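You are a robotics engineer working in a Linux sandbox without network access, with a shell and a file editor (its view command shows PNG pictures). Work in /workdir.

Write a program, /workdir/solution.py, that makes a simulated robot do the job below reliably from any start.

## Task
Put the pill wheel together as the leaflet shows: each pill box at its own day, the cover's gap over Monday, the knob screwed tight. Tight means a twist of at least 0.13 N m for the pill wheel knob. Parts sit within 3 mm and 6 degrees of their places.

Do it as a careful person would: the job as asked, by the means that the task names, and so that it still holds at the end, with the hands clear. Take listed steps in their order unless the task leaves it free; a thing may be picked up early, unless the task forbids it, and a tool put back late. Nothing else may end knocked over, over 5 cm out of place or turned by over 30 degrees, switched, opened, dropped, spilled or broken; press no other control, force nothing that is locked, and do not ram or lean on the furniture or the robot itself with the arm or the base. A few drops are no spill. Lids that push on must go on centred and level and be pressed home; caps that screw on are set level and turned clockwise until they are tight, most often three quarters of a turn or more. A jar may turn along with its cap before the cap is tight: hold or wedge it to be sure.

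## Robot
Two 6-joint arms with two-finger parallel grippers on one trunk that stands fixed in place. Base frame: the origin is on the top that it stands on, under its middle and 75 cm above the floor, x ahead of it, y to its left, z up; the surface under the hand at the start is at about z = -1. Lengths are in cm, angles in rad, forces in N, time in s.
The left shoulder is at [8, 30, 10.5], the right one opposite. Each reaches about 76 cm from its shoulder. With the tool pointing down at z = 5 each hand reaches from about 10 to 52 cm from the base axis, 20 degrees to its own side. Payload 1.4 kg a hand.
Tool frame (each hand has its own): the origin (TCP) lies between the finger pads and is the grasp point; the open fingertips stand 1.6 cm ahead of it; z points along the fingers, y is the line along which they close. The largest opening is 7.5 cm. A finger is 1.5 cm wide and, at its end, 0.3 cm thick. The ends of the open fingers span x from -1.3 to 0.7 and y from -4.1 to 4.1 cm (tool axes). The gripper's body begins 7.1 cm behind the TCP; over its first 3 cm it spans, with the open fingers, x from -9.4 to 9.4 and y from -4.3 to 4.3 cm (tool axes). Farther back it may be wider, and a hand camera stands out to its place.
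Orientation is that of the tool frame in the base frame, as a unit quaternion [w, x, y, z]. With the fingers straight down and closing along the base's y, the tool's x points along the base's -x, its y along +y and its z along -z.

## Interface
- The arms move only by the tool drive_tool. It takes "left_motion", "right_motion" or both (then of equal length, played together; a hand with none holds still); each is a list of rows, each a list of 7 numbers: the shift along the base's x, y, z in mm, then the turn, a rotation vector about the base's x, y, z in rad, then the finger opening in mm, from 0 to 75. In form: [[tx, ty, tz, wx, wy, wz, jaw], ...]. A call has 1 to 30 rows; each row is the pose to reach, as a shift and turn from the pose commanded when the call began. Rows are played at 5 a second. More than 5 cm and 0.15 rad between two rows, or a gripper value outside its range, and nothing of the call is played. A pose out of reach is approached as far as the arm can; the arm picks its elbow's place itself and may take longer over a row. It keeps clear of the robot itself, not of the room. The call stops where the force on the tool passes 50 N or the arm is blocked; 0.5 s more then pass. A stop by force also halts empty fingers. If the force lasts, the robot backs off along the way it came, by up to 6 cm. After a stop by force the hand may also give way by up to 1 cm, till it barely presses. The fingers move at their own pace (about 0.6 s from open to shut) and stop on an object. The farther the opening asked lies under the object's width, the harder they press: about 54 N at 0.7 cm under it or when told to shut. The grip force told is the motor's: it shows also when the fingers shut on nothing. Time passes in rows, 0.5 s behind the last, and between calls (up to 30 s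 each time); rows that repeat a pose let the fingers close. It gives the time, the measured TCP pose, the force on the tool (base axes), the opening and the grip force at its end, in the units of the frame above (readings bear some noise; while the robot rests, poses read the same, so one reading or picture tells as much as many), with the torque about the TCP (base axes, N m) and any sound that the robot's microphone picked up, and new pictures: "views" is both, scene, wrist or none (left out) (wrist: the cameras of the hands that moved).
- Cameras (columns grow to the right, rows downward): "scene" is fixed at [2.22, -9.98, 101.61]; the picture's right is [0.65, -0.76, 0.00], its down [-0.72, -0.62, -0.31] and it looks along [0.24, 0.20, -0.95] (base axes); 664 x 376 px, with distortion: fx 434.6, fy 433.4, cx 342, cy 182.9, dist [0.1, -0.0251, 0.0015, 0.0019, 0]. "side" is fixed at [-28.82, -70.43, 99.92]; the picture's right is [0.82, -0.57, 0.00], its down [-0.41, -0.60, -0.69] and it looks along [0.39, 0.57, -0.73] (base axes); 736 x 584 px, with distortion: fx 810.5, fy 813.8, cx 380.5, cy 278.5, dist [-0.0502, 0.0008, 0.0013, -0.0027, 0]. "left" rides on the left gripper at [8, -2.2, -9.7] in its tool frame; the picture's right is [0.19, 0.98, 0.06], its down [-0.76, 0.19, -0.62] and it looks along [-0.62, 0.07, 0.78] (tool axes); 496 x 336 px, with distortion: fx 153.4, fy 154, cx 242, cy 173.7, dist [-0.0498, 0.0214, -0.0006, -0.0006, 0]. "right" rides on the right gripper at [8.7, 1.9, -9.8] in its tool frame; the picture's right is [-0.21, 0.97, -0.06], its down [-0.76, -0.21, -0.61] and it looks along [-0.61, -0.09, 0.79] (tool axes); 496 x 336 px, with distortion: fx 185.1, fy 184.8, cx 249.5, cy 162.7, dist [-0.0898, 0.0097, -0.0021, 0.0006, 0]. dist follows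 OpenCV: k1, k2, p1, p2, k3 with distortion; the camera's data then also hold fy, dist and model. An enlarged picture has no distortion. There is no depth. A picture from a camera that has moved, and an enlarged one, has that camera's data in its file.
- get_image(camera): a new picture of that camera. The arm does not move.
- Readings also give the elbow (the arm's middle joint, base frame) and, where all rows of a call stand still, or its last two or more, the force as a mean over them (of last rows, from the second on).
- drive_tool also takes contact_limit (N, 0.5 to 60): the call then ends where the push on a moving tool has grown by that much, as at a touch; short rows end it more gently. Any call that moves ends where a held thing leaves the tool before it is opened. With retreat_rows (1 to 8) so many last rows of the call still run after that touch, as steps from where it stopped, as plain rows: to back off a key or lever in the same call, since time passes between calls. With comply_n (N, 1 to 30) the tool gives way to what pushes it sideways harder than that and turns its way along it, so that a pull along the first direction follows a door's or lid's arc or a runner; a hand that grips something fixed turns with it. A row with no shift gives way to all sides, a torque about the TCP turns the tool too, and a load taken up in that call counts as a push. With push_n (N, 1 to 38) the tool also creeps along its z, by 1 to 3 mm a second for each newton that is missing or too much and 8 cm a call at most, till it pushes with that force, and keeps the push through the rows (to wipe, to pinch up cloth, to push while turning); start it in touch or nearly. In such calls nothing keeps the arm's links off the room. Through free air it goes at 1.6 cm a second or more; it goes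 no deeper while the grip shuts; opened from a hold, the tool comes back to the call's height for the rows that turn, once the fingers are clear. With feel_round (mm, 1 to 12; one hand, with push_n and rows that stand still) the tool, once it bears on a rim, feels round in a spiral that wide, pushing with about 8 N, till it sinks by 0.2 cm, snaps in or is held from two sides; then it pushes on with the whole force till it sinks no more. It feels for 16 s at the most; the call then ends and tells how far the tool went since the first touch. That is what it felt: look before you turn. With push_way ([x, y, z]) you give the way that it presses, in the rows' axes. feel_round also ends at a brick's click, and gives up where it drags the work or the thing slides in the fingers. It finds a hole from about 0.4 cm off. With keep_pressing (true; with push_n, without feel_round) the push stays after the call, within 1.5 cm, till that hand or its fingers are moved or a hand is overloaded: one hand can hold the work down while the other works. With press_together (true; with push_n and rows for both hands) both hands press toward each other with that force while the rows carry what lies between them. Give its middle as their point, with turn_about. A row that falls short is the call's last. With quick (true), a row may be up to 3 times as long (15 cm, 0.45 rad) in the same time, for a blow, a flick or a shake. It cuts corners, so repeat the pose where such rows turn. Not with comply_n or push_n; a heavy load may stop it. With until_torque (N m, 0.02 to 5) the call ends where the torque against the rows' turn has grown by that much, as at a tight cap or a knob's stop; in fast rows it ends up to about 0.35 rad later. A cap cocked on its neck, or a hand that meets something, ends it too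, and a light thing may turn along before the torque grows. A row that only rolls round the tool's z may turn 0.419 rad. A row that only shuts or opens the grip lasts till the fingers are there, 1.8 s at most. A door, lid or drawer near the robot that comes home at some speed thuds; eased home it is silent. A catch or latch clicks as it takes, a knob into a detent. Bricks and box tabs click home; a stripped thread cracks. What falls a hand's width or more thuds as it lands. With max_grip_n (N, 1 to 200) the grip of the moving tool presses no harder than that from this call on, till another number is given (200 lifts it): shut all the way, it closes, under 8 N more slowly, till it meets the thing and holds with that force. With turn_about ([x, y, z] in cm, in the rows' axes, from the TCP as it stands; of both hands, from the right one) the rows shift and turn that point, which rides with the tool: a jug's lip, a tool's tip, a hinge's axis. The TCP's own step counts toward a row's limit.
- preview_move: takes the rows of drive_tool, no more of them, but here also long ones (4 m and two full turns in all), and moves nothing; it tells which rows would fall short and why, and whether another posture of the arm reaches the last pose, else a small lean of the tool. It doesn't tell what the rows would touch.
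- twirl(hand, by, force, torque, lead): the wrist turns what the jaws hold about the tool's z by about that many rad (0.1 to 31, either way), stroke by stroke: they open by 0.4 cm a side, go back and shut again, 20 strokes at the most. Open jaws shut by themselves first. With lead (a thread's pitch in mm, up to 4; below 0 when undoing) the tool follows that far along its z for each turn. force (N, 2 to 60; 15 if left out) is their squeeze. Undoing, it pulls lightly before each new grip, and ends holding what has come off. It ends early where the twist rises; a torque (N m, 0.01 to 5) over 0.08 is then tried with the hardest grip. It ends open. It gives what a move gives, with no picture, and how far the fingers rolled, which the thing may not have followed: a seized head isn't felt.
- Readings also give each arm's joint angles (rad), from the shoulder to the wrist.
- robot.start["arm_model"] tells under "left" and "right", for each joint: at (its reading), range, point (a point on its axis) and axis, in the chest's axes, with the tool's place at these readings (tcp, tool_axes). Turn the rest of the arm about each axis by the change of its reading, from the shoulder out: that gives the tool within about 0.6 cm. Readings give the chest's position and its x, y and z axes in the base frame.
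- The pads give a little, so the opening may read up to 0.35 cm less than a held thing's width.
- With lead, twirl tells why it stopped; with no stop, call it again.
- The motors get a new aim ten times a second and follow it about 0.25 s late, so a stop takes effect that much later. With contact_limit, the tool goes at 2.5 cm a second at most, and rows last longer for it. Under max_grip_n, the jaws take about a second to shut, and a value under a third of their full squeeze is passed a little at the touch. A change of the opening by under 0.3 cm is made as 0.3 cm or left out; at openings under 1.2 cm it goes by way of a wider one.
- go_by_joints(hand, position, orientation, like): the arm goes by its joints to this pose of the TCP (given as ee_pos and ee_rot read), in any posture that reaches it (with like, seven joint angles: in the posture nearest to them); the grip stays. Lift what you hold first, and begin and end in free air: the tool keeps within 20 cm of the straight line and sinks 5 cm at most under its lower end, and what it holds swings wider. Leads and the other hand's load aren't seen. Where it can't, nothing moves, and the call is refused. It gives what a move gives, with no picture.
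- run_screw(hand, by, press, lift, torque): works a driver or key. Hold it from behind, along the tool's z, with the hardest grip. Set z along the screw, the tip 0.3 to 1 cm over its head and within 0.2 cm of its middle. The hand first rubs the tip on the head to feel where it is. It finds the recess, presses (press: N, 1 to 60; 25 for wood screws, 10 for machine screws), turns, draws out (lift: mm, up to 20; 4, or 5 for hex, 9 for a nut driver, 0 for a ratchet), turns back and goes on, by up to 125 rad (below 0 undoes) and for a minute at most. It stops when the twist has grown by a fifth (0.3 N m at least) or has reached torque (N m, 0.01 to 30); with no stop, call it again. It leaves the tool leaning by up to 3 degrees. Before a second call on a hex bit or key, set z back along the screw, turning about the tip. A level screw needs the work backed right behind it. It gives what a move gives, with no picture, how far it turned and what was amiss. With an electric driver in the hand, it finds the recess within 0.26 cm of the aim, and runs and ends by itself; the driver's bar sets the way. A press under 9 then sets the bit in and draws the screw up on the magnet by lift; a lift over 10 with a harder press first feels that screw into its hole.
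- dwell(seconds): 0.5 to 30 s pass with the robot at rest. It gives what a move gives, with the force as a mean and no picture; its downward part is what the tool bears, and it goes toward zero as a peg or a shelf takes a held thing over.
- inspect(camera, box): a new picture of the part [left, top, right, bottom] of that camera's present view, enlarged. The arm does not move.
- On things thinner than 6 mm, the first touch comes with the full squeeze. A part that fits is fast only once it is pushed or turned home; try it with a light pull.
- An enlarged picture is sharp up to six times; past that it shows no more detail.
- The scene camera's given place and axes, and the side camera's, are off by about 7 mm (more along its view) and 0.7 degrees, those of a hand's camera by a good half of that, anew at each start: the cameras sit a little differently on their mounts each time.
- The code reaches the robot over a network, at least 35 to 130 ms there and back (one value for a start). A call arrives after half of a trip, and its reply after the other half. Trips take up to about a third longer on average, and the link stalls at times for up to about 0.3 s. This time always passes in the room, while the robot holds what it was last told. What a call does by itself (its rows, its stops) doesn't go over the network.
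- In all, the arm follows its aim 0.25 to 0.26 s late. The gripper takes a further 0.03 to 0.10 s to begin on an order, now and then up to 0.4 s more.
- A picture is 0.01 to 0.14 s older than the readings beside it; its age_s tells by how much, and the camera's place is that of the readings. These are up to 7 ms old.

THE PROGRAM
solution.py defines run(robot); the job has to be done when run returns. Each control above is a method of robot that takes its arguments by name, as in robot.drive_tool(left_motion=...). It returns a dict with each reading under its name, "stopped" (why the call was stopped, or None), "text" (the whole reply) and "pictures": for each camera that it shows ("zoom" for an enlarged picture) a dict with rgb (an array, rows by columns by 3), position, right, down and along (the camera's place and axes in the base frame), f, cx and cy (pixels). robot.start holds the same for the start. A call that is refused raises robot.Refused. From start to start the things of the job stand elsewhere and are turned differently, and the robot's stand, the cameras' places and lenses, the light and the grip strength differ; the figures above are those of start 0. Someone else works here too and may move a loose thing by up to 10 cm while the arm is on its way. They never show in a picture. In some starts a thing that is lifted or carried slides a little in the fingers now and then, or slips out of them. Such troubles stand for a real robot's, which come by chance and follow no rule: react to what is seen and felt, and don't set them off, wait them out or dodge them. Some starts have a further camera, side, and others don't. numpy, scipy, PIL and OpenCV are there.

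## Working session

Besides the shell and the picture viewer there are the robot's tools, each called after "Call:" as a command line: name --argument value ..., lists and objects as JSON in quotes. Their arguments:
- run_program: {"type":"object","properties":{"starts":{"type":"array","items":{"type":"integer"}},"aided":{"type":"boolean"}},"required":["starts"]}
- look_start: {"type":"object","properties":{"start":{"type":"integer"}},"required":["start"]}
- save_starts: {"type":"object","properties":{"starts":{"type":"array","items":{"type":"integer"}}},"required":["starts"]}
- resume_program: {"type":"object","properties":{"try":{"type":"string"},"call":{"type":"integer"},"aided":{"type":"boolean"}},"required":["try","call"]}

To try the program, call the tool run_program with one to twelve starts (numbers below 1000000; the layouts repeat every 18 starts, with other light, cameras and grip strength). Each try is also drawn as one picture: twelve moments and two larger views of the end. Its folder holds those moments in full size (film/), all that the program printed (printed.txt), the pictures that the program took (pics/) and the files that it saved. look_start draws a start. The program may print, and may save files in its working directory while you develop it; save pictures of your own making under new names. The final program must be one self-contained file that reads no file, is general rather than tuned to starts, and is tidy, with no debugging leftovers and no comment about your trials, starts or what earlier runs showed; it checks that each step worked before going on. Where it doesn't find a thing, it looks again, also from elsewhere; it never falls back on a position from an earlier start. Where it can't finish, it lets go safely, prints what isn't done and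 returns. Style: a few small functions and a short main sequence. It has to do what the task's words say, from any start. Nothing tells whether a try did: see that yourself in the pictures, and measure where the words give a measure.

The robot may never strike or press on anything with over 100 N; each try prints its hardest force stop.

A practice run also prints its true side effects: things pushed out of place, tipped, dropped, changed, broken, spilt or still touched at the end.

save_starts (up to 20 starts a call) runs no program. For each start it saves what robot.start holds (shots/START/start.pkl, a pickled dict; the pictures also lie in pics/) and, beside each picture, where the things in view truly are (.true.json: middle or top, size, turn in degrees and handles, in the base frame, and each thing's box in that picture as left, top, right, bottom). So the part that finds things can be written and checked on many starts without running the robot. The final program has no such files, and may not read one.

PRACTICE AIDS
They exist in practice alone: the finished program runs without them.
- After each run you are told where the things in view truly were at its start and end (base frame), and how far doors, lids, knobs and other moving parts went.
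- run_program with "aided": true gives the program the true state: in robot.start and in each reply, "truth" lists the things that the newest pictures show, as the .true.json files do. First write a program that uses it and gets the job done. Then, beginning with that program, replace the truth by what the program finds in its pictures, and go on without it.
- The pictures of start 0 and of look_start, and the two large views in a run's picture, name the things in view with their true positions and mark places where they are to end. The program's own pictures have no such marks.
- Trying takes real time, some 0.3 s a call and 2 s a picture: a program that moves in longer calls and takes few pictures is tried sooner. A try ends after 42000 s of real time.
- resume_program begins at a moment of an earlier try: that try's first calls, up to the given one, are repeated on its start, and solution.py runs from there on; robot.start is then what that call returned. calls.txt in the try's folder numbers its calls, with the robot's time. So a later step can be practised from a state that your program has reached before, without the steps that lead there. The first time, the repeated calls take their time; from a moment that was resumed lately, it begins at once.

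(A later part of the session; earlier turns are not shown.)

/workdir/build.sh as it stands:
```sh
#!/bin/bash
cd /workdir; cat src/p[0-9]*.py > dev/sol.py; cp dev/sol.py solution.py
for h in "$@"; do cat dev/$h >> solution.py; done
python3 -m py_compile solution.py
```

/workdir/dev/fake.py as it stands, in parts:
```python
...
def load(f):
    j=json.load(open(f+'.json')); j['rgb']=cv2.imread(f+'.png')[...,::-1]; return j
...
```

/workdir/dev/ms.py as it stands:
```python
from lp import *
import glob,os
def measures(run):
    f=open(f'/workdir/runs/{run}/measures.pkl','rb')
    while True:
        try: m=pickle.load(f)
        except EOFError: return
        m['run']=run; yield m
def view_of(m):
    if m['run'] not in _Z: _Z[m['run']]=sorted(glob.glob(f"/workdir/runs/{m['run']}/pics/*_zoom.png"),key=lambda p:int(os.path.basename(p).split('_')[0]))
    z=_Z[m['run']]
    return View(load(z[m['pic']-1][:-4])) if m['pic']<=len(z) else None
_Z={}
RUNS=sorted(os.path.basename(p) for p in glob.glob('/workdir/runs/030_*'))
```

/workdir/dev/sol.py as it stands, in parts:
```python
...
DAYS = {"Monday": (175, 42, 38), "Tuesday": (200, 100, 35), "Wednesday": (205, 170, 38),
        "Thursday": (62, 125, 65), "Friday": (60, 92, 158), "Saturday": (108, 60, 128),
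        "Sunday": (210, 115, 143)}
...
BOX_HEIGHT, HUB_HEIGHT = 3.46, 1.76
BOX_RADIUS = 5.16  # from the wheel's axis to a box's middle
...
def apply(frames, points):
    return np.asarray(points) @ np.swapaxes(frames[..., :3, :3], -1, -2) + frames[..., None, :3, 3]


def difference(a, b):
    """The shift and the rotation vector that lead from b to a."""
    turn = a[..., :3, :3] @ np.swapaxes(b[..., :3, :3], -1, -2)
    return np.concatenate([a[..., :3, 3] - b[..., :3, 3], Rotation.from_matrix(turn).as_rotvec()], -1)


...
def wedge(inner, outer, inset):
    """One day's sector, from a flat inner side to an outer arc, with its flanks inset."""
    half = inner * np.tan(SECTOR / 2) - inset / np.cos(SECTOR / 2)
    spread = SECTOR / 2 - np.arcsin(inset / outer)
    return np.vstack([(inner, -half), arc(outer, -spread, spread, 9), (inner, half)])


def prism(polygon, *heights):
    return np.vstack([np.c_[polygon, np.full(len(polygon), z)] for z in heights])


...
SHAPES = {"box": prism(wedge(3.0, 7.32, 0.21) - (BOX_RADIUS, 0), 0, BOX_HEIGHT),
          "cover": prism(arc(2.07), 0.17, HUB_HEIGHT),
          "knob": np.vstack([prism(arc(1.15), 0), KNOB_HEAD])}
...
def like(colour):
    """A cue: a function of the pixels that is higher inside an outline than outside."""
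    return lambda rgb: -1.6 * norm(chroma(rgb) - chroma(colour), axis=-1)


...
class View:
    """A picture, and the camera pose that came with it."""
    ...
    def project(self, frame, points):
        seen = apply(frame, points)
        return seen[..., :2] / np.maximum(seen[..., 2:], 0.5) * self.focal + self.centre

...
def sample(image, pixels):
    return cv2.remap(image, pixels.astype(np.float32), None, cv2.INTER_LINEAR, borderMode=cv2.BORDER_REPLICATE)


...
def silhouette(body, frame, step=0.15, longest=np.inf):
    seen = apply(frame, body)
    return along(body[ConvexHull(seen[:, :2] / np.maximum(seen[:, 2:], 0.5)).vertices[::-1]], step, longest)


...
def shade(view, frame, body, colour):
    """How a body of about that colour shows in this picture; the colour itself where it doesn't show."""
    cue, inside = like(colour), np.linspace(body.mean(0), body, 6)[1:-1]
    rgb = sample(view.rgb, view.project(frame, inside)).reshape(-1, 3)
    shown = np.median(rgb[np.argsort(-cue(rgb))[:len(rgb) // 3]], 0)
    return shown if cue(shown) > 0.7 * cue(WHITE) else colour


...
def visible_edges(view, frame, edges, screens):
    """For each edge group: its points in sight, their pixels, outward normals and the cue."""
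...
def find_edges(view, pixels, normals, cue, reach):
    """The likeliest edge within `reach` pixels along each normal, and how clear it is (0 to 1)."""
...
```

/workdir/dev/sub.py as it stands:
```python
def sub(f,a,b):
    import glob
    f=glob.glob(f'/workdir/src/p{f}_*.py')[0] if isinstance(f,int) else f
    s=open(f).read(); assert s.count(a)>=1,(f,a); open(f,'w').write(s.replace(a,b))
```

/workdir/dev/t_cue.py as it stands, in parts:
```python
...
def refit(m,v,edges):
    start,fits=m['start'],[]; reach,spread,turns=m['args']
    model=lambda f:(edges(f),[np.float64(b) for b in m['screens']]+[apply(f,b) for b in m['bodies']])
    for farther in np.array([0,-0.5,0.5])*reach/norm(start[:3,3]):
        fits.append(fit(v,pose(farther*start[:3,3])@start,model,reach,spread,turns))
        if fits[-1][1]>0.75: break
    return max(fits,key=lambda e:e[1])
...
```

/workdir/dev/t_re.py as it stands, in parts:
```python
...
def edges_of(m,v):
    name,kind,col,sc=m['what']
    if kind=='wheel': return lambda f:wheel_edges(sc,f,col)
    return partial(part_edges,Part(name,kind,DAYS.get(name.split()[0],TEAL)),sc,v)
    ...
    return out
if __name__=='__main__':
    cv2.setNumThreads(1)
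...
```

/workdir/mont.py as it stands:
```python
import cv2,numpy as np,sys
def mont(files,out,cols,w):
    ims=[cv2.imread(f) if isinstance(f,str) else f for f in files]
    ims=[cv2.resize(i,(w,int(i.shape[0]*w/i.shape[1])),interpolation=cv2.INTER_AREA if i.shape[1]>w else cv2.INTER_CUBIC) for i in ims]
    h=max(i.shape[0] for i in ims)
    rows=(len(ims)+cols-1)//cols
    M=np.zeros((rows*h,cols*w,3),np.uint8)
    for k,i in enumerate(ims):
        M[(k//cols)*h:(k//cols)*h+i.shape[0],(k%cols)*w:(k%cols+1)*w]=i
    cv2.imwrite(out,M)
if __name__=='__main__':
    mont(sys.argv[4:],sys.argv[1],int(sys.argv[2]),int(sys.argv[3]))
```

```bash
cd /workdir && PYTHONPATH=dev:$PYTHONPATH python3 - <<'E'
from sub import sub
sub(2,'''        self.lens = View(robot.start["pictures"][name])
        self.mount = self.lens.pose
''','''        picture = robot.start["pictures"][name]
        self.lens, self.distortion = View(picture), picture.get("dist", (0, 0))[:2]
        self.mount = self.lens.pose
''')
sub(2,'''    def look(self, points=None):
        """A new picture without distortion, of the region round these points or of all in view."""
        size = self.lens.size
        pixels = np.array([(0, 0), size]) if points is None else self.lens.project(inv(self.camera), points)
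''','''    def pixels(self, points):
        """Where points show in the camera's own, distorted picture."""
        offsets = self.lens.project(inv(self.camera), points) - self.lens.centre
        bend = (norm(offsets, axis=1, keepdims=True) / self.lens.focal) ** (2, 4) @ self.distortion
        return self.lens.centre + offsets * (1 + bend[:, None].clip(-0.2, 0.2))

    def look(self, points=None):
        """A new picture without distortion, of the region round these points or of all in view."""
        size = self.lens.size
        pixels = np.array([(0, 0), size]) if points is None else self.pixels(points)
''')
E
./build.sh; cat dev/t_cue.py | head -20; cat dev/t_show.py; grep -n "Sun" runs/041_start317/log.txt | cut -c1-130 | head -60
```

```text
from ms import *
import sys
from multiprocessing import Pool
def refit(m,v,edges):
    start,fits=m['start'],[]; reach,spread,turns=m['args']
    model=lambda f:(edges(f),[np.float64(b) for b in m['screens']]+[apply(f,b) for b in m['bodies']])
    for farther in np.array([0,-0.5,0.5])*reach/norm(start[:3,3]):
        fits.append(fit(v,pose(farther*start[:3,3])@start,model,reach,spread,turns))
        if fits[-1][1]>0.75: break
    return max(fits,key=lambda e:e[1])
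def inner(v,frame,body):
    c=body.mean(0); px=v.project(frame,np.vstack([c+(body-c)*s for s in(.15,.3,.45,.6)]))
    return np.median(sample(v.rgb,px[None])[0],0)
def likec(c): return lambda rgb:-norm(chroma(rgb)-c,axis=-1)
def near(v,frame,body,col,part):
    c=body.mean(0); px=v.project(frame,np.vstack([c+(body-c)*s for s in(.2,.4,.6,.8)]))
    rgb=sample(v.rgb,px[None])[0]
    return np.median(rgb[np.argsort(-like(col)(rgb))[:len(rgb)//part]],0)
def variants(m,v):
    name,kind,col,sc=m['what']; body=SHAPES['box']*sc
from t_re import *
import sys
want=[tuple(a.split('/')) for a in sys.argv[1:]]; fs=[]
for r,c in want:
    m=next(m for m in measures(r if '_' in r else '030_start'+r) if m['call']==int(c)); v=view_of(m); e=edges_of(m,v); f,s=refit(m,v,e)
    model=lambda f:(e(f),[np.float64(b) for b in m['screens']]+[apply(f,b) for b in m['bodies']])
    im=cv2.resize(v.rgb[...,::-1].clip(0,255).astype(np.uint8),None,fx=1.5,fy=1.5)
    for _,px,n,cue in visible_edges(v,f,*model(f)):
        t,cl=find_edges(v,px,n,cue,2.0); ok=(cl>.3)&(abs(((t-px)*n).sum(1))<max(2.0,.06*v.focal/f[2,3])/2)
        for u,o in zip(px,ok): cv2.circle(im,tuple(int(round(x)) for x in (u+.5)*1.5-.5),2,(0,255,0) if o else (255,0,0),-1)
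    cv2.putText(im,f"{r}/{c} {s:.2f}",(5,25),0,.8,(0,0,255),2); fs.append(f'/tmp/s{len(fs)}.jpg'); cv2.imwrite(fs[-1],im)
os.system(f"python3 ../mont.py ../v/a.jpg 3 530 {' '.join(fs)}")
28:[49 80s]   see s Sun 0.60 d (4.2 -0.9 4.4 0.1 -0.2 93.1) z (0.44)
29:[50 80s] SETBACK see_part the Sunday box is not where it should be share 0.33
30:[51 80s] SETBACK see_part the Sunday box is not where it should be share 0.29
31:[52 80s] SETBACK see_part the Sunday box is not where it should be share 0.24
128:[244 452s]   see s Sun 0.44 d (-0.0 -0.9 5.1 0.1 -0.1 93.1) z (0.51)
129:[245 452s] SETBACK see_part the Sunday box is not where it should be share 0.35
130:[246 452s] SETBACK see_part the Sunday box is not where it should be share 0.33
131:[247 452s] SETBACK see_part the Sunday box is not where it should be share 0.21
176:[329 601s] PLAN Sunday box right from (28.5 -36.4 0.0) lean (0) w (4.0) to (28.0 -36.0 0.0) False
177:[331 606s]   see r Sun 0.54 d (0.7 -1.7 -2.4 0.1 0.3 -0.0) z (-0.24)
178:[333 608s]   see r Sun 0.57 d (1.1 0.0 -1.9 -0.4 0.1 0.2) z (-0.43)
179:[340 619s]   see r Sun 0.81 d (-0.4 1.5 0.5 -0.4 -0.2 -0.2) z (1.20)
181:[345 629s] SETBACK see_part the Sunday box is not where it should be share 0.53
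183:[352 637s] SETBACK see_part the Sunday box is not where it should be share 0.41
184:[353 637s] SETBACK see_part the Sunday box is not where it should be share 0.28
185:[354 637s] SETBACK see_part the Sunday box is not where it should be share 0.32
186:[355 637s] SETBACK see_part the Sunday box is not where it should be share 0.23
187:[356 637s] SETBACK see_part the Sunday box is not where it should be share 0.02
190:[359 637s] SETBACK see_part the Sunday box is not where it should be share 0.01
191:[360 637s] SETBACK see_part the Sunday box is not where it should be share 0.02
192:[364 674s] SETBACK see_part the Sunday box is not where it should be share 0.43
193:[365 674s] SETBACK see_part the Sunday box is not where it should be share 0.31
194:[366 674s] SETBACK see_part the Sunday box is not where it should be share 0.36
195:[367 674s] SETBACK see_part the Sunday box is not where it should be share 0.24
196:[368 674s] SETBACK see_part the Sunday box is not where it should be share 0.01
197:[369 674s] SETBACK see_part the Sunday box is not where it should be share 0.01
198:[370 674s] SETBACK see_part the Sunday box is not where it should be share 0.02
199:[374 707s] SETBACK see_part the Sunday box is not where it should be share 0.30
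200:[375 707s] SETBACK see_part the Sunday box is not where it should be share 0.34
201:[376 707s] SETBACK see_part the Sunday box is not where it should be share 0.35
202:[377 707s] SETBACK see_part the Sunday box is not where it should be share 0.37
203:[378 707s] SETBACK see_part the Sunday box is not where it should be share 0.02
204:[379 707s] SETBACK see_part the Sunday box is not where it should be share 0.01
205:[380 707s] SETBACK see_part the Sunday box is not where it should be share 0.01
206:[382 707s] SETBACK see_part the Sunday box is not where it should be share 0.00
207:[383 707s] SETBACK see_part the Sunday box is not where it should be share 0.00
208:[384 707s] SETBACK see_part the Sunday box is not where it should be share 0.00
209:[386 707s]   see r Sun 0.64 d (10.0 -3.8 -6.2 0.1 1.3 149.3) z (-0.62)
210:[387 707s] SETBACK see_part the Sunday box is not where it should be share 0.33
211:[388 707s] SETBACK see_part the Sunday box is not where it should be share 0.25
212:[389 707s] SETBACK see_part the Sunday box is not where it should be share 0.28
214:[390 707s] PLAN Sunday box right from (27.8 -36.4 0.0) lean (20) w (4.0) to (43.0 -18.1 1.4) True
215:[393 760s] SETBACK see_part the Sunday box is not where it should be share 0.53
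217:[399 765s] SETBACK see_part the Sunday box is not where it should be share 0.41
218:[400 765s] SETBACK see_part the Sunday box is not where it should be share 0.27
219:[401 765s] SETBACK see_part the Sunday box is not where it should be share 0.32
220:[402 765s] SETBACK see_part the Sunday box is not where it should be share 0.22
221:[403 765s] SETBACK see_part the Sunday box is not where it should be share 0.05
224:[406 765s] SETBACK see_part the Sunday box is not where it should be share 0.01
225:[407 765s] SETBACK see_part the Sunday box is not where it should be share 0.04
226:[411 799s] SETBACK see_part the Sunday box is not where it should be share 0.41
227:[412 799s] SETBACK see_part the Sunday box is not where it should be share 0.33
228:[413 799s] SETBACK see_part the Sunday box is not where it should be share 0.36
229:[414 799s] SETBACK see_part the Sunday box is not where it should be share 0.24
230:[415 799s] SETBACK see_part the Sunday box is not where it should be share 0.02
231:[416 799s] SETBACK see_part the Sunday box is not where it should be share 0.01
232:[417 799s] SETBACK see_part the Sunday box is not where it should be share 0.02
233:[421 832s] SETBACK see_part the Sunday box is not where it should be share 0.28
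234:[422 832s] SETBACK see_part the Sunday box is not where it should be share 0.30
235:[423 832s] SETBACK see_part the Sunday box is not where it should be share 0.36
```

```bash
cd /workdir/dev && python3 t_show.py 041_start317/{49,244,331,345,352,393} 2>&1 | tail -3
```

```text
(no output)
```

View /workdir/v/a.jpg

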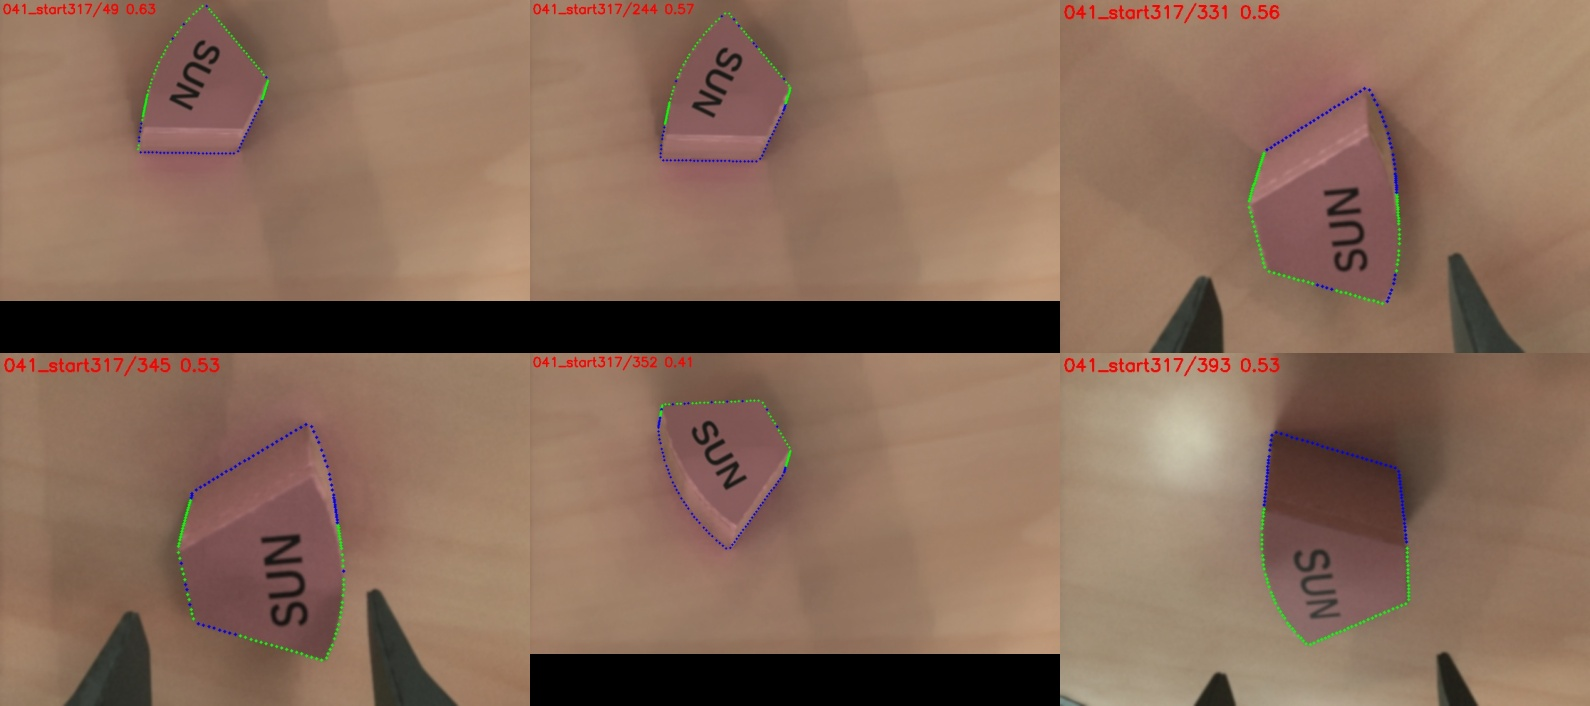

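```bash
cd /workdir/dev && cat > t_sharp.py <<'E'
from t_re import *
def parts(m,v):
    f=m['found']; e=edges_of(m,v)
    model=(e(f),[np.float64(b) for b in m['screens']]+[apply(f,b) for b in m['bodies']])
    reach=max(2.0,.06*v.focal/f[2,3]); A=[];B=[]
    for _,px,n,cue in visible_edges(v,f,*model):
        t,cl=find_edges(v,px,n,cue,reach); A.append((cl>.3)&(abs(((t-px)*n).sum(1))<reach/2))
        steps = np.arange(-reach - 3, reach + 3.01, 0.5)
        line = px[:, None] + steps[:, None] * n[:, None]; across = n[:, None, ::-1] * (1, -1)
        profile = np.mean([sample(v.rgb, line + k * across) for k in (-1.5, 0, 1.5)], 0)
        slope = norm(gaussian_filter1d(profile, 1.2, axis=1, order=1), axis=2)
        before, here, after, steps = slope[:, 4:-6], slope[:, 5:-5], slope[:, 6:-4], steps[5:-5]
        B.append((here*(here>=before)*(here>=after)*(abs(steps)<reach/2)).max(1))
    return (np.concatenate(A),np.concatenate(B)) if A else (np.zeros(1,bool),np.zeros(1))
def job(run):
    out=[]
    for m in measures(run):
        if m['args'][1][3]==0.15 and m['what'][1]=='box' and len(m['args'][2])>20: continue
        v=view_of(m)
        if v is None: continue
        a,b=parts(m,v); n=max(25,len(a))
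        out.append(dict(run=run,call=m['call'],day=m['what'][0][:3],kind=m['what'][1],eye=m['eye'],args=m['args'],old=m['share'],s=a.sum()/n,u=[(~a&(b>T)).sum()/n for T in(.6,1,1.5,2.5)]))
    return out
if __name__=='__main__':
    cv2.setNumThreads(1)
    R=sorted(os.path.basename(p) for g in('039','041') for p in glob.glob(f'/workdir/runs/{g}_*'))
    with Pool(2) as p: out=sum(p.map(job,R,1),[])
    pickle.dump(out,open('/tmp/sharp.pkl','wb'))
E
time python3 t_sharp.py; python3 - <<'E'
import pickle,numpy as np
import matplotlib; matplotlib.use('Agg')
E
python3 - <<'E'
import pickle,numpy as np,cv2
O=pickle.load(open('/tmp/sharp.pkl','rb')); print(len(O))
ims=[]
for k in('box','wheel','cover','knob'):
  col=[]
  for T in(0,1):
    im=np.full((420,420,3),255,np.uint8)
    for g in range(11): cv2.line(im,(10+40*g,10),(10+40*g,410),(220,220,220)); cv2.line(im,(10,10+40*g),(410,10+40*g),(220,220,220))
    for o in O:
        if o['kind']==k: cv2.circle(im,(int(10+400*o['s']),int(410-400*o['u'][T])),2,(0,0,255) if o['day']=='Sun' and '317' in o['run'] else (200,0,200) if o['day']=='Sun' else (0,0,0),-1)
    cv2.putText(im,f'{k} {T}',(250,40),0,.8,(0,0,0),2); col.append(im)
  ims.append(np.vstack(col))
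cv2.imwrite('/workdir/v/a.jpg',np.hstack(ims))
E
```

```text
5717
real	0m50.945s
user	1m24.004s
sys	0m1.948s
Traceback (most recent call last):
  File "<stdin>", line 2, in <module>
ModuleNotFoundError: No module named 'matplotlib'
```

View /workdir/v/a.jpg

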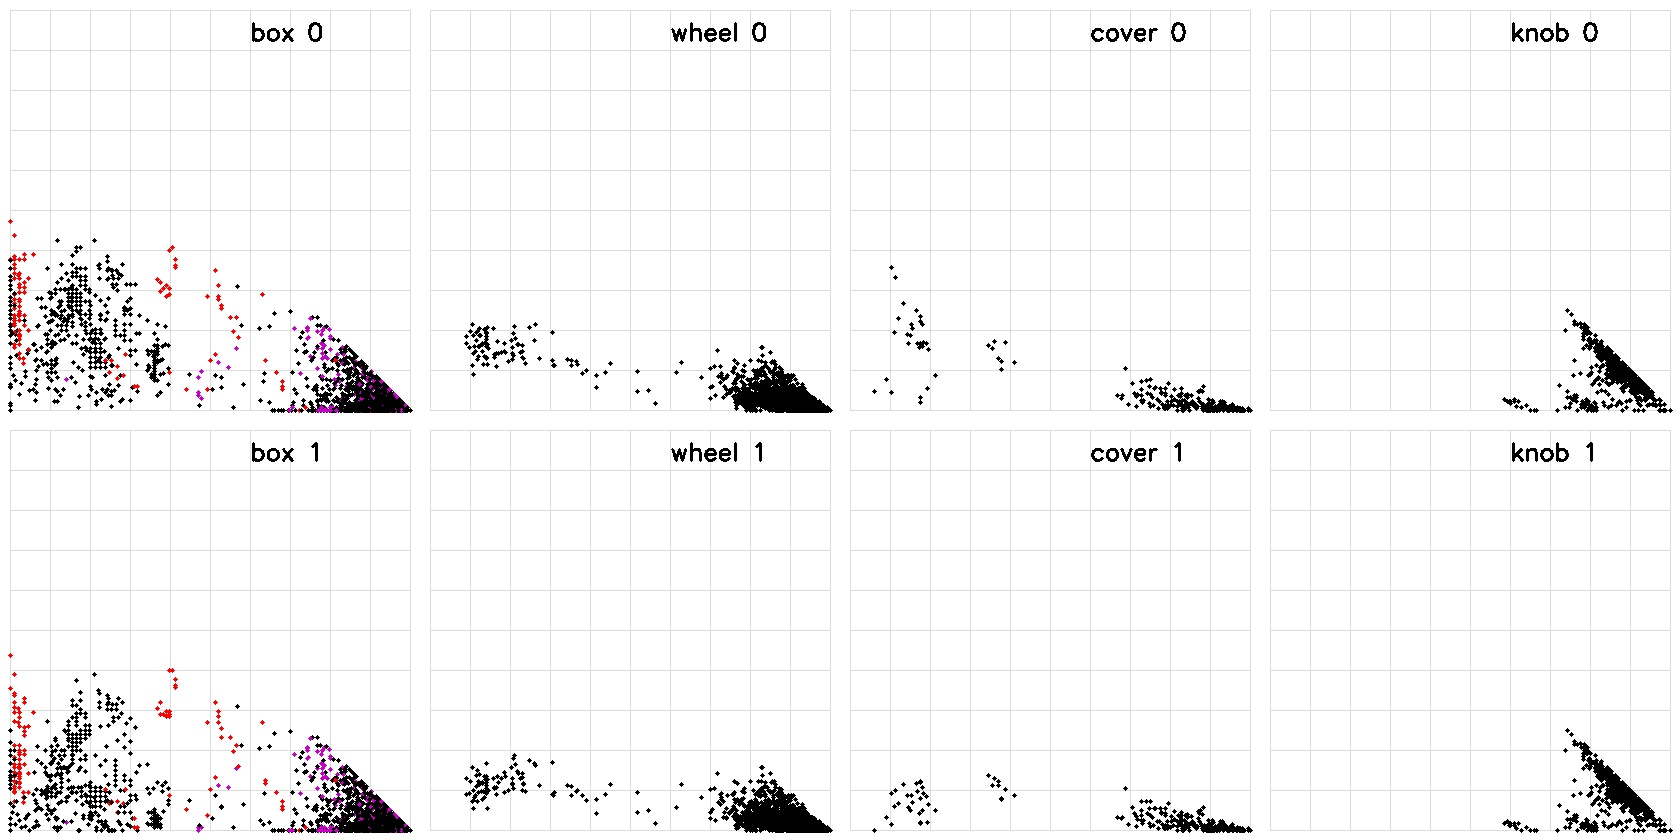

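```bash
cd /workdir/dev && python3 - <<'E'
import pickle,numpy as np
O=pickle.load(open('/tmp/sharp.pkl','rb'))
for o in O:
    if o['kind']=='box' and .42<o['s']<.67 and '317' not in o['run']: print(o['run'],o['call'],o['day'],o['eye'],round(o['s'],2),np.round(o['u'][0],2),len(o['args'][2]),o['args'][1][3],end=' | ')
E
```

```text
039_start135 39 Tue scene 0.45 0.09 53 0.01 | 039_start135 47 Sun scene 0.48 0.03 53 0.01 | 039_start135 56 Tue scene 0.51 0.05 53 0.01 | 039_start135 60 Sun scene 0.47 0.08 53 0.01 | 039_start135 68 Sun scene 0.48 0.1 53 0.01 | 039_start135 77 Sun scene 0.47 0.04 53 0.01 | 039_start135 86 Sun scene 0.47 0.04 53 0.01 | 039_start135 283 Sun right 0.52 0.12 5 0.01 | 039_start135 285 Sun right 0.57 0.15 3 0.01 | 039_start135 289 Sun right 0.55 0.11 3 0.03 | 039_start137 627 Wed right 0.47 0.01 5 0.15 | 039_start137 774 Tue right 0.64 0.09 5 0.15 | 039_start137 858 Tue right 0.58 0.06 3 0.1 | 039_start300 41 Thu scene 0.58 0.21 53 0.01 | 039_start300 123 Thu scene 0.62 0.2 53 0.01 | 039_start305 101 Tue right 0.66 0.24 3 0.03 | 039_start309 65 Fri scene 0.53 0.08 53 0.01 | 041_start310 41 Mon scene 0.57 0.31 53 0.01 | 041_start310 45 Tue scene 0.63 0.07 53 0.01 | 041_start311 79 Mon scene 0.62 0.02 53 0.01 | 041_start315 129 Wed right 0.65 0.21 3 0.01 | 041_start327 146 Fri left 0.53 0.06 53 0.01 | 041_start327 478 Fri left 0.51 0.09 53 0.01 | 041_start327 656 Fri left 0.66 0.0 53 0.01 | 041_start327 922 Fri left 0.65 0.02 53 0.01 | 041_start327 1098 Fri left 0.66 0.0 53 0.01 | 
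```

```bash
cd /workdir/dev && python3 t_show.py 039_start135/{39,47,60,283,289} 039_start300/41 039_start309/65 041_start310/{41,45} 2>&1 | tail -3
```

```text
(no output)
```

View /workdir/v/a.jpg

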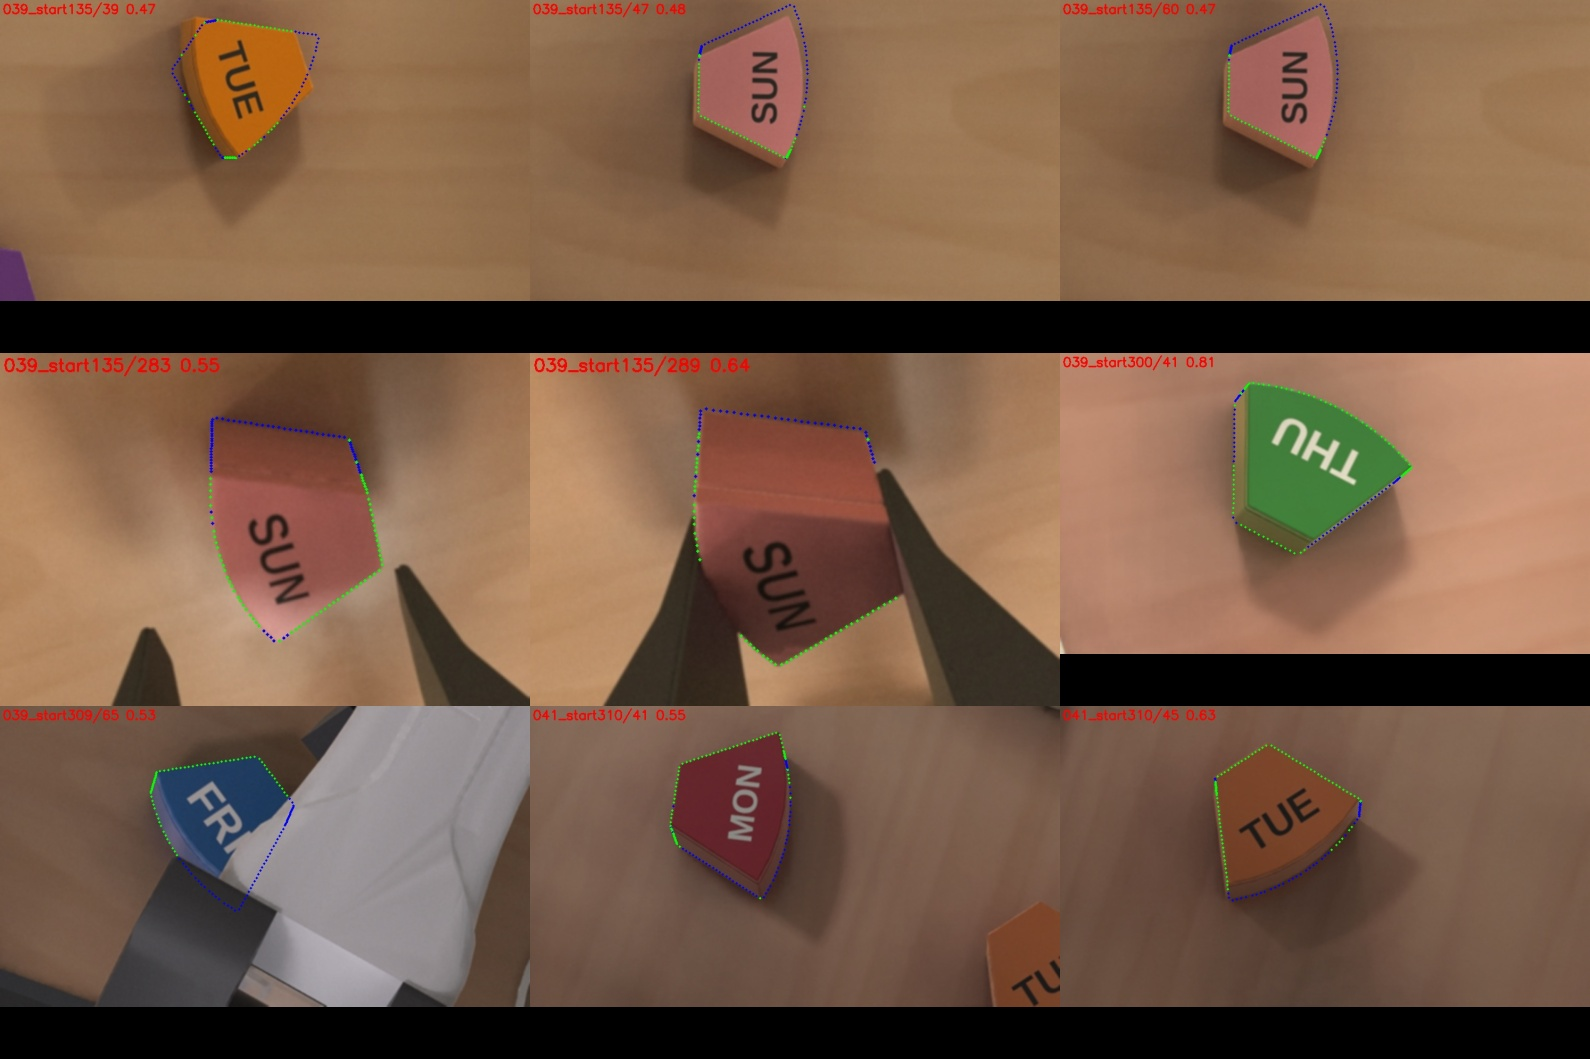

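```bash
cd /workdir/dev && cat > t_lid.py <<'E'
from t_re import *
LID=np.split(SHAPES['box'],2)[1]
def lid_of(m,v):
    name,kind,col,sc=m['what']
    return lambda f:[(*silhouette(LID*sc,f),like(shade(v,f,SHAPES['box']*sc,DAYS[name.split()[0]])))]
def job(run):
    out=[];n=0
    for m in measures(run):
        if m['what'][1]!='box' or (m['args'][1][3]==0.15 and len(m['args'][2])>20) or m['share']>0.7: continue
        n+=1
        if n>70: break
        v=view_of(m)
        if v is None: continue
        f,s=refit(m,v,lid_of(m,v))
        out.append(dict(run=run,call=m['call'],day=m['what'][0][:3],eye=m['eye'],args=m['args'],old=m['share'],s=s,d=norm(difference(f,m['found'])[:3])*10))
    return out
if __name__=='__main__':
    cv2.setNumThreads(1)
    R=sorted(os.path.basename(p) for g in('030','039','041') for p in glob.glob(f'/workdir/runs/{g}_*'))
    with Pool(2) as p: out=sum(p.map(job,R,1),[])
    pickle.dump(out,open('/tmp/lid.pkl','wb')); print(len(out))
    for o in out:
        if max(o['s'],o['old'])>0.5: print(o['run'][9:],o['call'],o['day'],o['eye'][0],f"{o['old']:.2f}>{o['s']:.2f} d{o['d']:.1f}",end=' | ')
E
time python3 t_lid.py
```

```text
356
101 102 Tue s 0.57>0.70 d1.7 | 101 365 Sun r 0.62>0.78 d7.8 | 107 448 Sun r 0.66>0.81 d3.0 | 107 452 Tue r 0.66>0.86 d6.8 | 111 41 Thu s 0.67>0.95 d2.3 | 111 42 Fri s 0.55>0.65 d4.6 | 116 348 Sun r 0.60>0.93 d0.0 | 116 350 Sun r 0.50>0.88 d0.4 | 116 377 Sun r 0.61>0.85 d0.2 | 116 379 Sun r 0.55>0.85 d0.3 | 116 386 Sun r 0.69>0.66 d1.7 | 15 100 Tue r 0.65>0.64 d5.4 | 15 312 Sun r 0.64>0.75 d1.5 | 46 45 Sun s 0.29>0.83 d6.1 | 46 51 Sun s 0.29>0.86 d5.7 | 46 55 Sun s 0.28>0.82 d2.5 | 46 61 Sun s 0.28>0.91 d1.6 | 46 69 Sun l 0.42>0.57 d6.1 | 46 71 Sun r 0.62>0.49 d0.4 | 46 199 Wed r 0.68>0.88 d5.5 | 46 225 Wed r 0.62>0.95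 d1.1 | 46 364 Sun l 0.41>0.91 d0.4 | 46 371 Sun s 0.25>0.90 d6.5 | 46 378 Sun s 0.24>0.86 d3.1 | 46 383 Sun s 0.24>0.83 d6.8 | 46 392 Sun s 0.29>0.91 d5.7 | 46 404 Sun l 0.43>0.62 d8.3 | 46 407 Sun r 0.64>0.50 d1.4 | 46 412 Sun r 0.67>0.77 d0.4 | 46 414 Sun r 0.69>0.62 d0.8 | 46 440 Sun r 0.37>0.91 d0.2 | 46 446 Sun s 0.33>0.68 d0.4 | 46 453 Sun s 0.32>0.67 d7.4 | 46 458 Sun s 0.31>0.68 d0.4 | 46 467 Sun s 0.40>0.67 d0.7 | 46 472 Sun r 0.49>0.90 d1.6 | 46 479 Sun l 0.43>0.68 d5.4 | 46 487 Sun r 0.35>0.89 d4.5 | 46 494 Sun s 0.33>0.67 d4.0 | 46 501 Sun s 0.32>0.67 d4.8 | 46 506 Sun s 0.33>0.68 d6.7 | 46 520 Sun r 0.43>0.89 d1.0 | 46 527 Sun l 0.50>0.66 d2.5 | 46 535 Sun r 0.54>0.88 d0.6 | 46 542 Sun s 0.33>0.68 d0.3 | 46 549 Sun s 0.36>0.68 d0.4 | 46 554 Sun s 0.34>0.68 d0.7 | 49 43 Tue s 0.56>0.76 d5.4 | 49 45 Thu s 0.58>0.95 d12.6 | 49 99 Thu s 0.58>0.95 d13.1 | 49 151 Tue r 0.70>0.55 d4.1 | 49 371 Tue r 0.63>0.87 d11.6 | 49 376 Sun r 0.64>0.84 d3.5 | 49 379 Tue r 0.64>0.76 d2.1 | 50 150 Tue l 0.70>0.93 d0.9 | 135 47 Sun s 0.48>0.99 d13.8 | 135 56 Tue s 0.51>0.45 d8.0 | 135 60 Sun s 0.47>0.99 d17.6 | 135 68 Sun s 0.49>0.99 d17.8 | 135 77 Sun s 0.47>0.99 d17.3 | 135 86 Sun s 0.47>0.99 d17.5 | 135 283 Sun r 0.55>0.85 d0.2 | 135 285 Sun r 0.56>0.89 d0.8 | 135 289 Sun r 0.64>0.97 d4.3 | 137 418 Fri r 0.68>0.85 d1.9 | 137 616 Tue r 0.69>0.94 d4.2 | 137 774 Tue r 0.62>0.81 d2.1 | 137 858 Tue r 0.60>0.76 d10.0 | 137 889 Wed r 0.64>0.43 d9.4 | 137 895 Wed r 0.68>0.23 d4.4 | 137 934 Wed l 0.62>0.18 d4.1 | 137 937 Wed l 0.64>0.23 d8.3 | 309 65 Fri s 0.53>0.60 d1.0 | 310 41 Mon s 0.55>0.99 d5.4 | 310 45 Tue s 0.63>0.87 d5.8 | 311 79 Mon s 0.68>0.84 d4.9 | 315 129 Wed r 0.65>0.76 d0.2 | 317 49 Sun s 0.63>0.61 d10.7 | 317 58 Tue s 0.57>0.68 d6.4 | 317 244 Sun s 0.57>0.64 d9.3 | 317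 331 Sun r 0.56>0.79 d3.5 | 317 333 Sun r 0.57>0.89 d0.9 | 317 345 Sun r 0.53>0.75 d1.1 | 317 352 Sun s 0.41>0.64 d3.3 | 317 364 Sun s 0.43>0.66 d1.9 | 317 386 Sun r 0.64>0.58 d7.0 | 317 393 Sun r 0.53>0.93 d0.2 | 317 399 Sun s 0.41>0.62 d7.2 | 317 411 Sun s 0.41>0.58 d5.9 | 317 433 Sun r 0.64>0.56 d7.0 | 317 440 Sun r 0.50>0.91 d0.1 | 317 446 Sun s 0.38>0.62 d2.5 | 317 458 Sun s 0.41>0.66 d11.9 | 317 468 Sun s 0.28>0.51 d13.4 | 317 480 Sun r 0.68>0.68 d2.0 | 317 487 Sun r 0.49>0.93 d0.2 | 317 493 Sun s 0.38>0.64 d2.8 | 317 505 Sun s 0.32>0.58 d3.3 | 327 146 Fri l 0.53>0.45 d0.4 | 327 478 Fri l 0.51>0.42 d2.3 | 
real	2m24.949s
user	4m29.983s
sys	0m12.320s
```

```bash
cd /workdir/dev && cat > t_lid2.py <<'E'
from t_re import *
import t_lid
W={(o['run'],o['call']) for o in pickle.load(open('/tmp/lid.pkl','rb')) if o['s']>0.5 and not('start46' in o['run'] and o['call']>460) and '137' not in o['run']}
def job(run):
    out=[]
    for m in measures(run):
        if (run,m['call']) not in W: continue
        v=view_of(m); r=[]
        for i in(0,.03,.06):
            t_lid.LID=prism(wedge(3+i,7.32-i,.21+i)-(BOX_RADIUS,0),BOX_HEIGHT)
            f,s=refit(m,v,t_lid.lid_of(m,v)); r.append((s,10*(norm(f[:3,3])-norm(m['start'][:3,3]))))
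        out.append((run,m['call'],m['eye'],m['share'],10*(norm(m['found'][:3,3])-norm(m['start'][:3,3])),np.array(r),m['args'][0]))
    return out
if __name__=='__main__':
    cv2.setNumThreads(1)
    with Pool(2) as p: out=sum(p.map(job,sorted({w[0] for w in W}),1),[])
    for sc in(1,0):
        S=[o for o in out if (o[2]=='scene')==sc]
        print(sc,len(S),np.round(np.percentile([o[5][:,0] for o in S],[0,10,25,50],axis=0),2).T.tolist())
    for o in out:
        if o[2]=='scene' and '317' in o[0]: print(o[1],np.round(o[5][:,0],2),end='')
    print()
    for o in out:
        if o[2]!='scene' and o[5][:,0].max()>.7: print(o[0][9:],o[1],round(o[4],1),np.round(o[5][:,1],1),end=' | ')
E
time python3 t_lid2.py
```

```text
1 38 [[0.51, 0.61, 0.64, 0.79], [0.53, 0.65, 0.66, 0.75], [0.41, 0.51, 0.6, 0.64]]
0 36 [[0.55, 0.6, 0.73, 0.84], [0.53, 0.63, 0.72, 0.8], [0.34, 0.64, 0.69, 0.81]]
49 [0.61 0.72 0.61]58 [0.68 0.66 0.65]244 [0.64 0.65 0.6 ]352 [0.64 0.63 0.61]364 [0.66 0.69 0.72]399 [0.62 0.66 0.62]411 [0.58 0.7  0.68]446 [0.62 0.65 0.62]458 [0.66 0.71 0.69]468 [0.51 0.53 0.6 ]493 [0.64 0.64 0.6 ]505 [0.58 0.68 0.71]
101 365 -6.5 [ 1.2 -1.9 -3.8] | 107 448 -0.8 [ 2.   0.2 -1.8] | 107 452 -5.2 [ 1.4 -1.7 -4.8] | 116 348 2.3 [ 2.3  0.2 -2. ] | 116 350 -0.2 [ 0.2 -1.6 -3.5] | 116 377 -0.3 [-0.1 -2.2 -4.4] | 116 379 0.7 [ 1.  -1.  -2.9] | 15 312 1.8 [ 0.3 -2.4 -5.3] | 46 199 -1.8 [ 3.7  1.9 -1. ] | 46 225 2.9 [ 2.6  0.5 -1.6] | 46 364 -0.3 [-0.  -2.3 -4.3] | 46 412 10.5 [10.2  8.2  6.1] | 46 440 1.1 [ 1.  -1.2 -3.3] | 49 371 -8.3 [ 3.2  0.3 -2.6] | 49 376 -2.9 [ 0.2 -2.6 -5.4] | 49 379 2.8 [ 0.9 -2.1 -0.5] | 50 150 -0.2 [-0.1 -2.  -3.9] | 135 283 -0.2 [-0.1 -2.3 -4.4] | 135 285 -0.8 [-0.1 -2.1 -4.2] | 135 289 -0.4 [3.8 1.8 0.2] | 315 129 -0.0 [ 0.  -1.6 -2.8] | 317 331 2.6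 [6.  3.7 1.3] | 317 333 2.2 [ 3.1  1.  -1. ] | 317 345 3.5 [4.5 2.1 0.5] | 317 393 2.0 [ 1.7 -0.3 -2.3] | 317 433 10.3 [3.4 4.5 0.9] | 317 440 2.1 [ 2.1  0.  -2. ] | 317 480 10.0 [8.  4.5 0.7] | 317 487 2.6 [ 2.8  0.8 -1.3] | 
real	3m40.437s
user	5m14.410s
sys	0m15.630s
```

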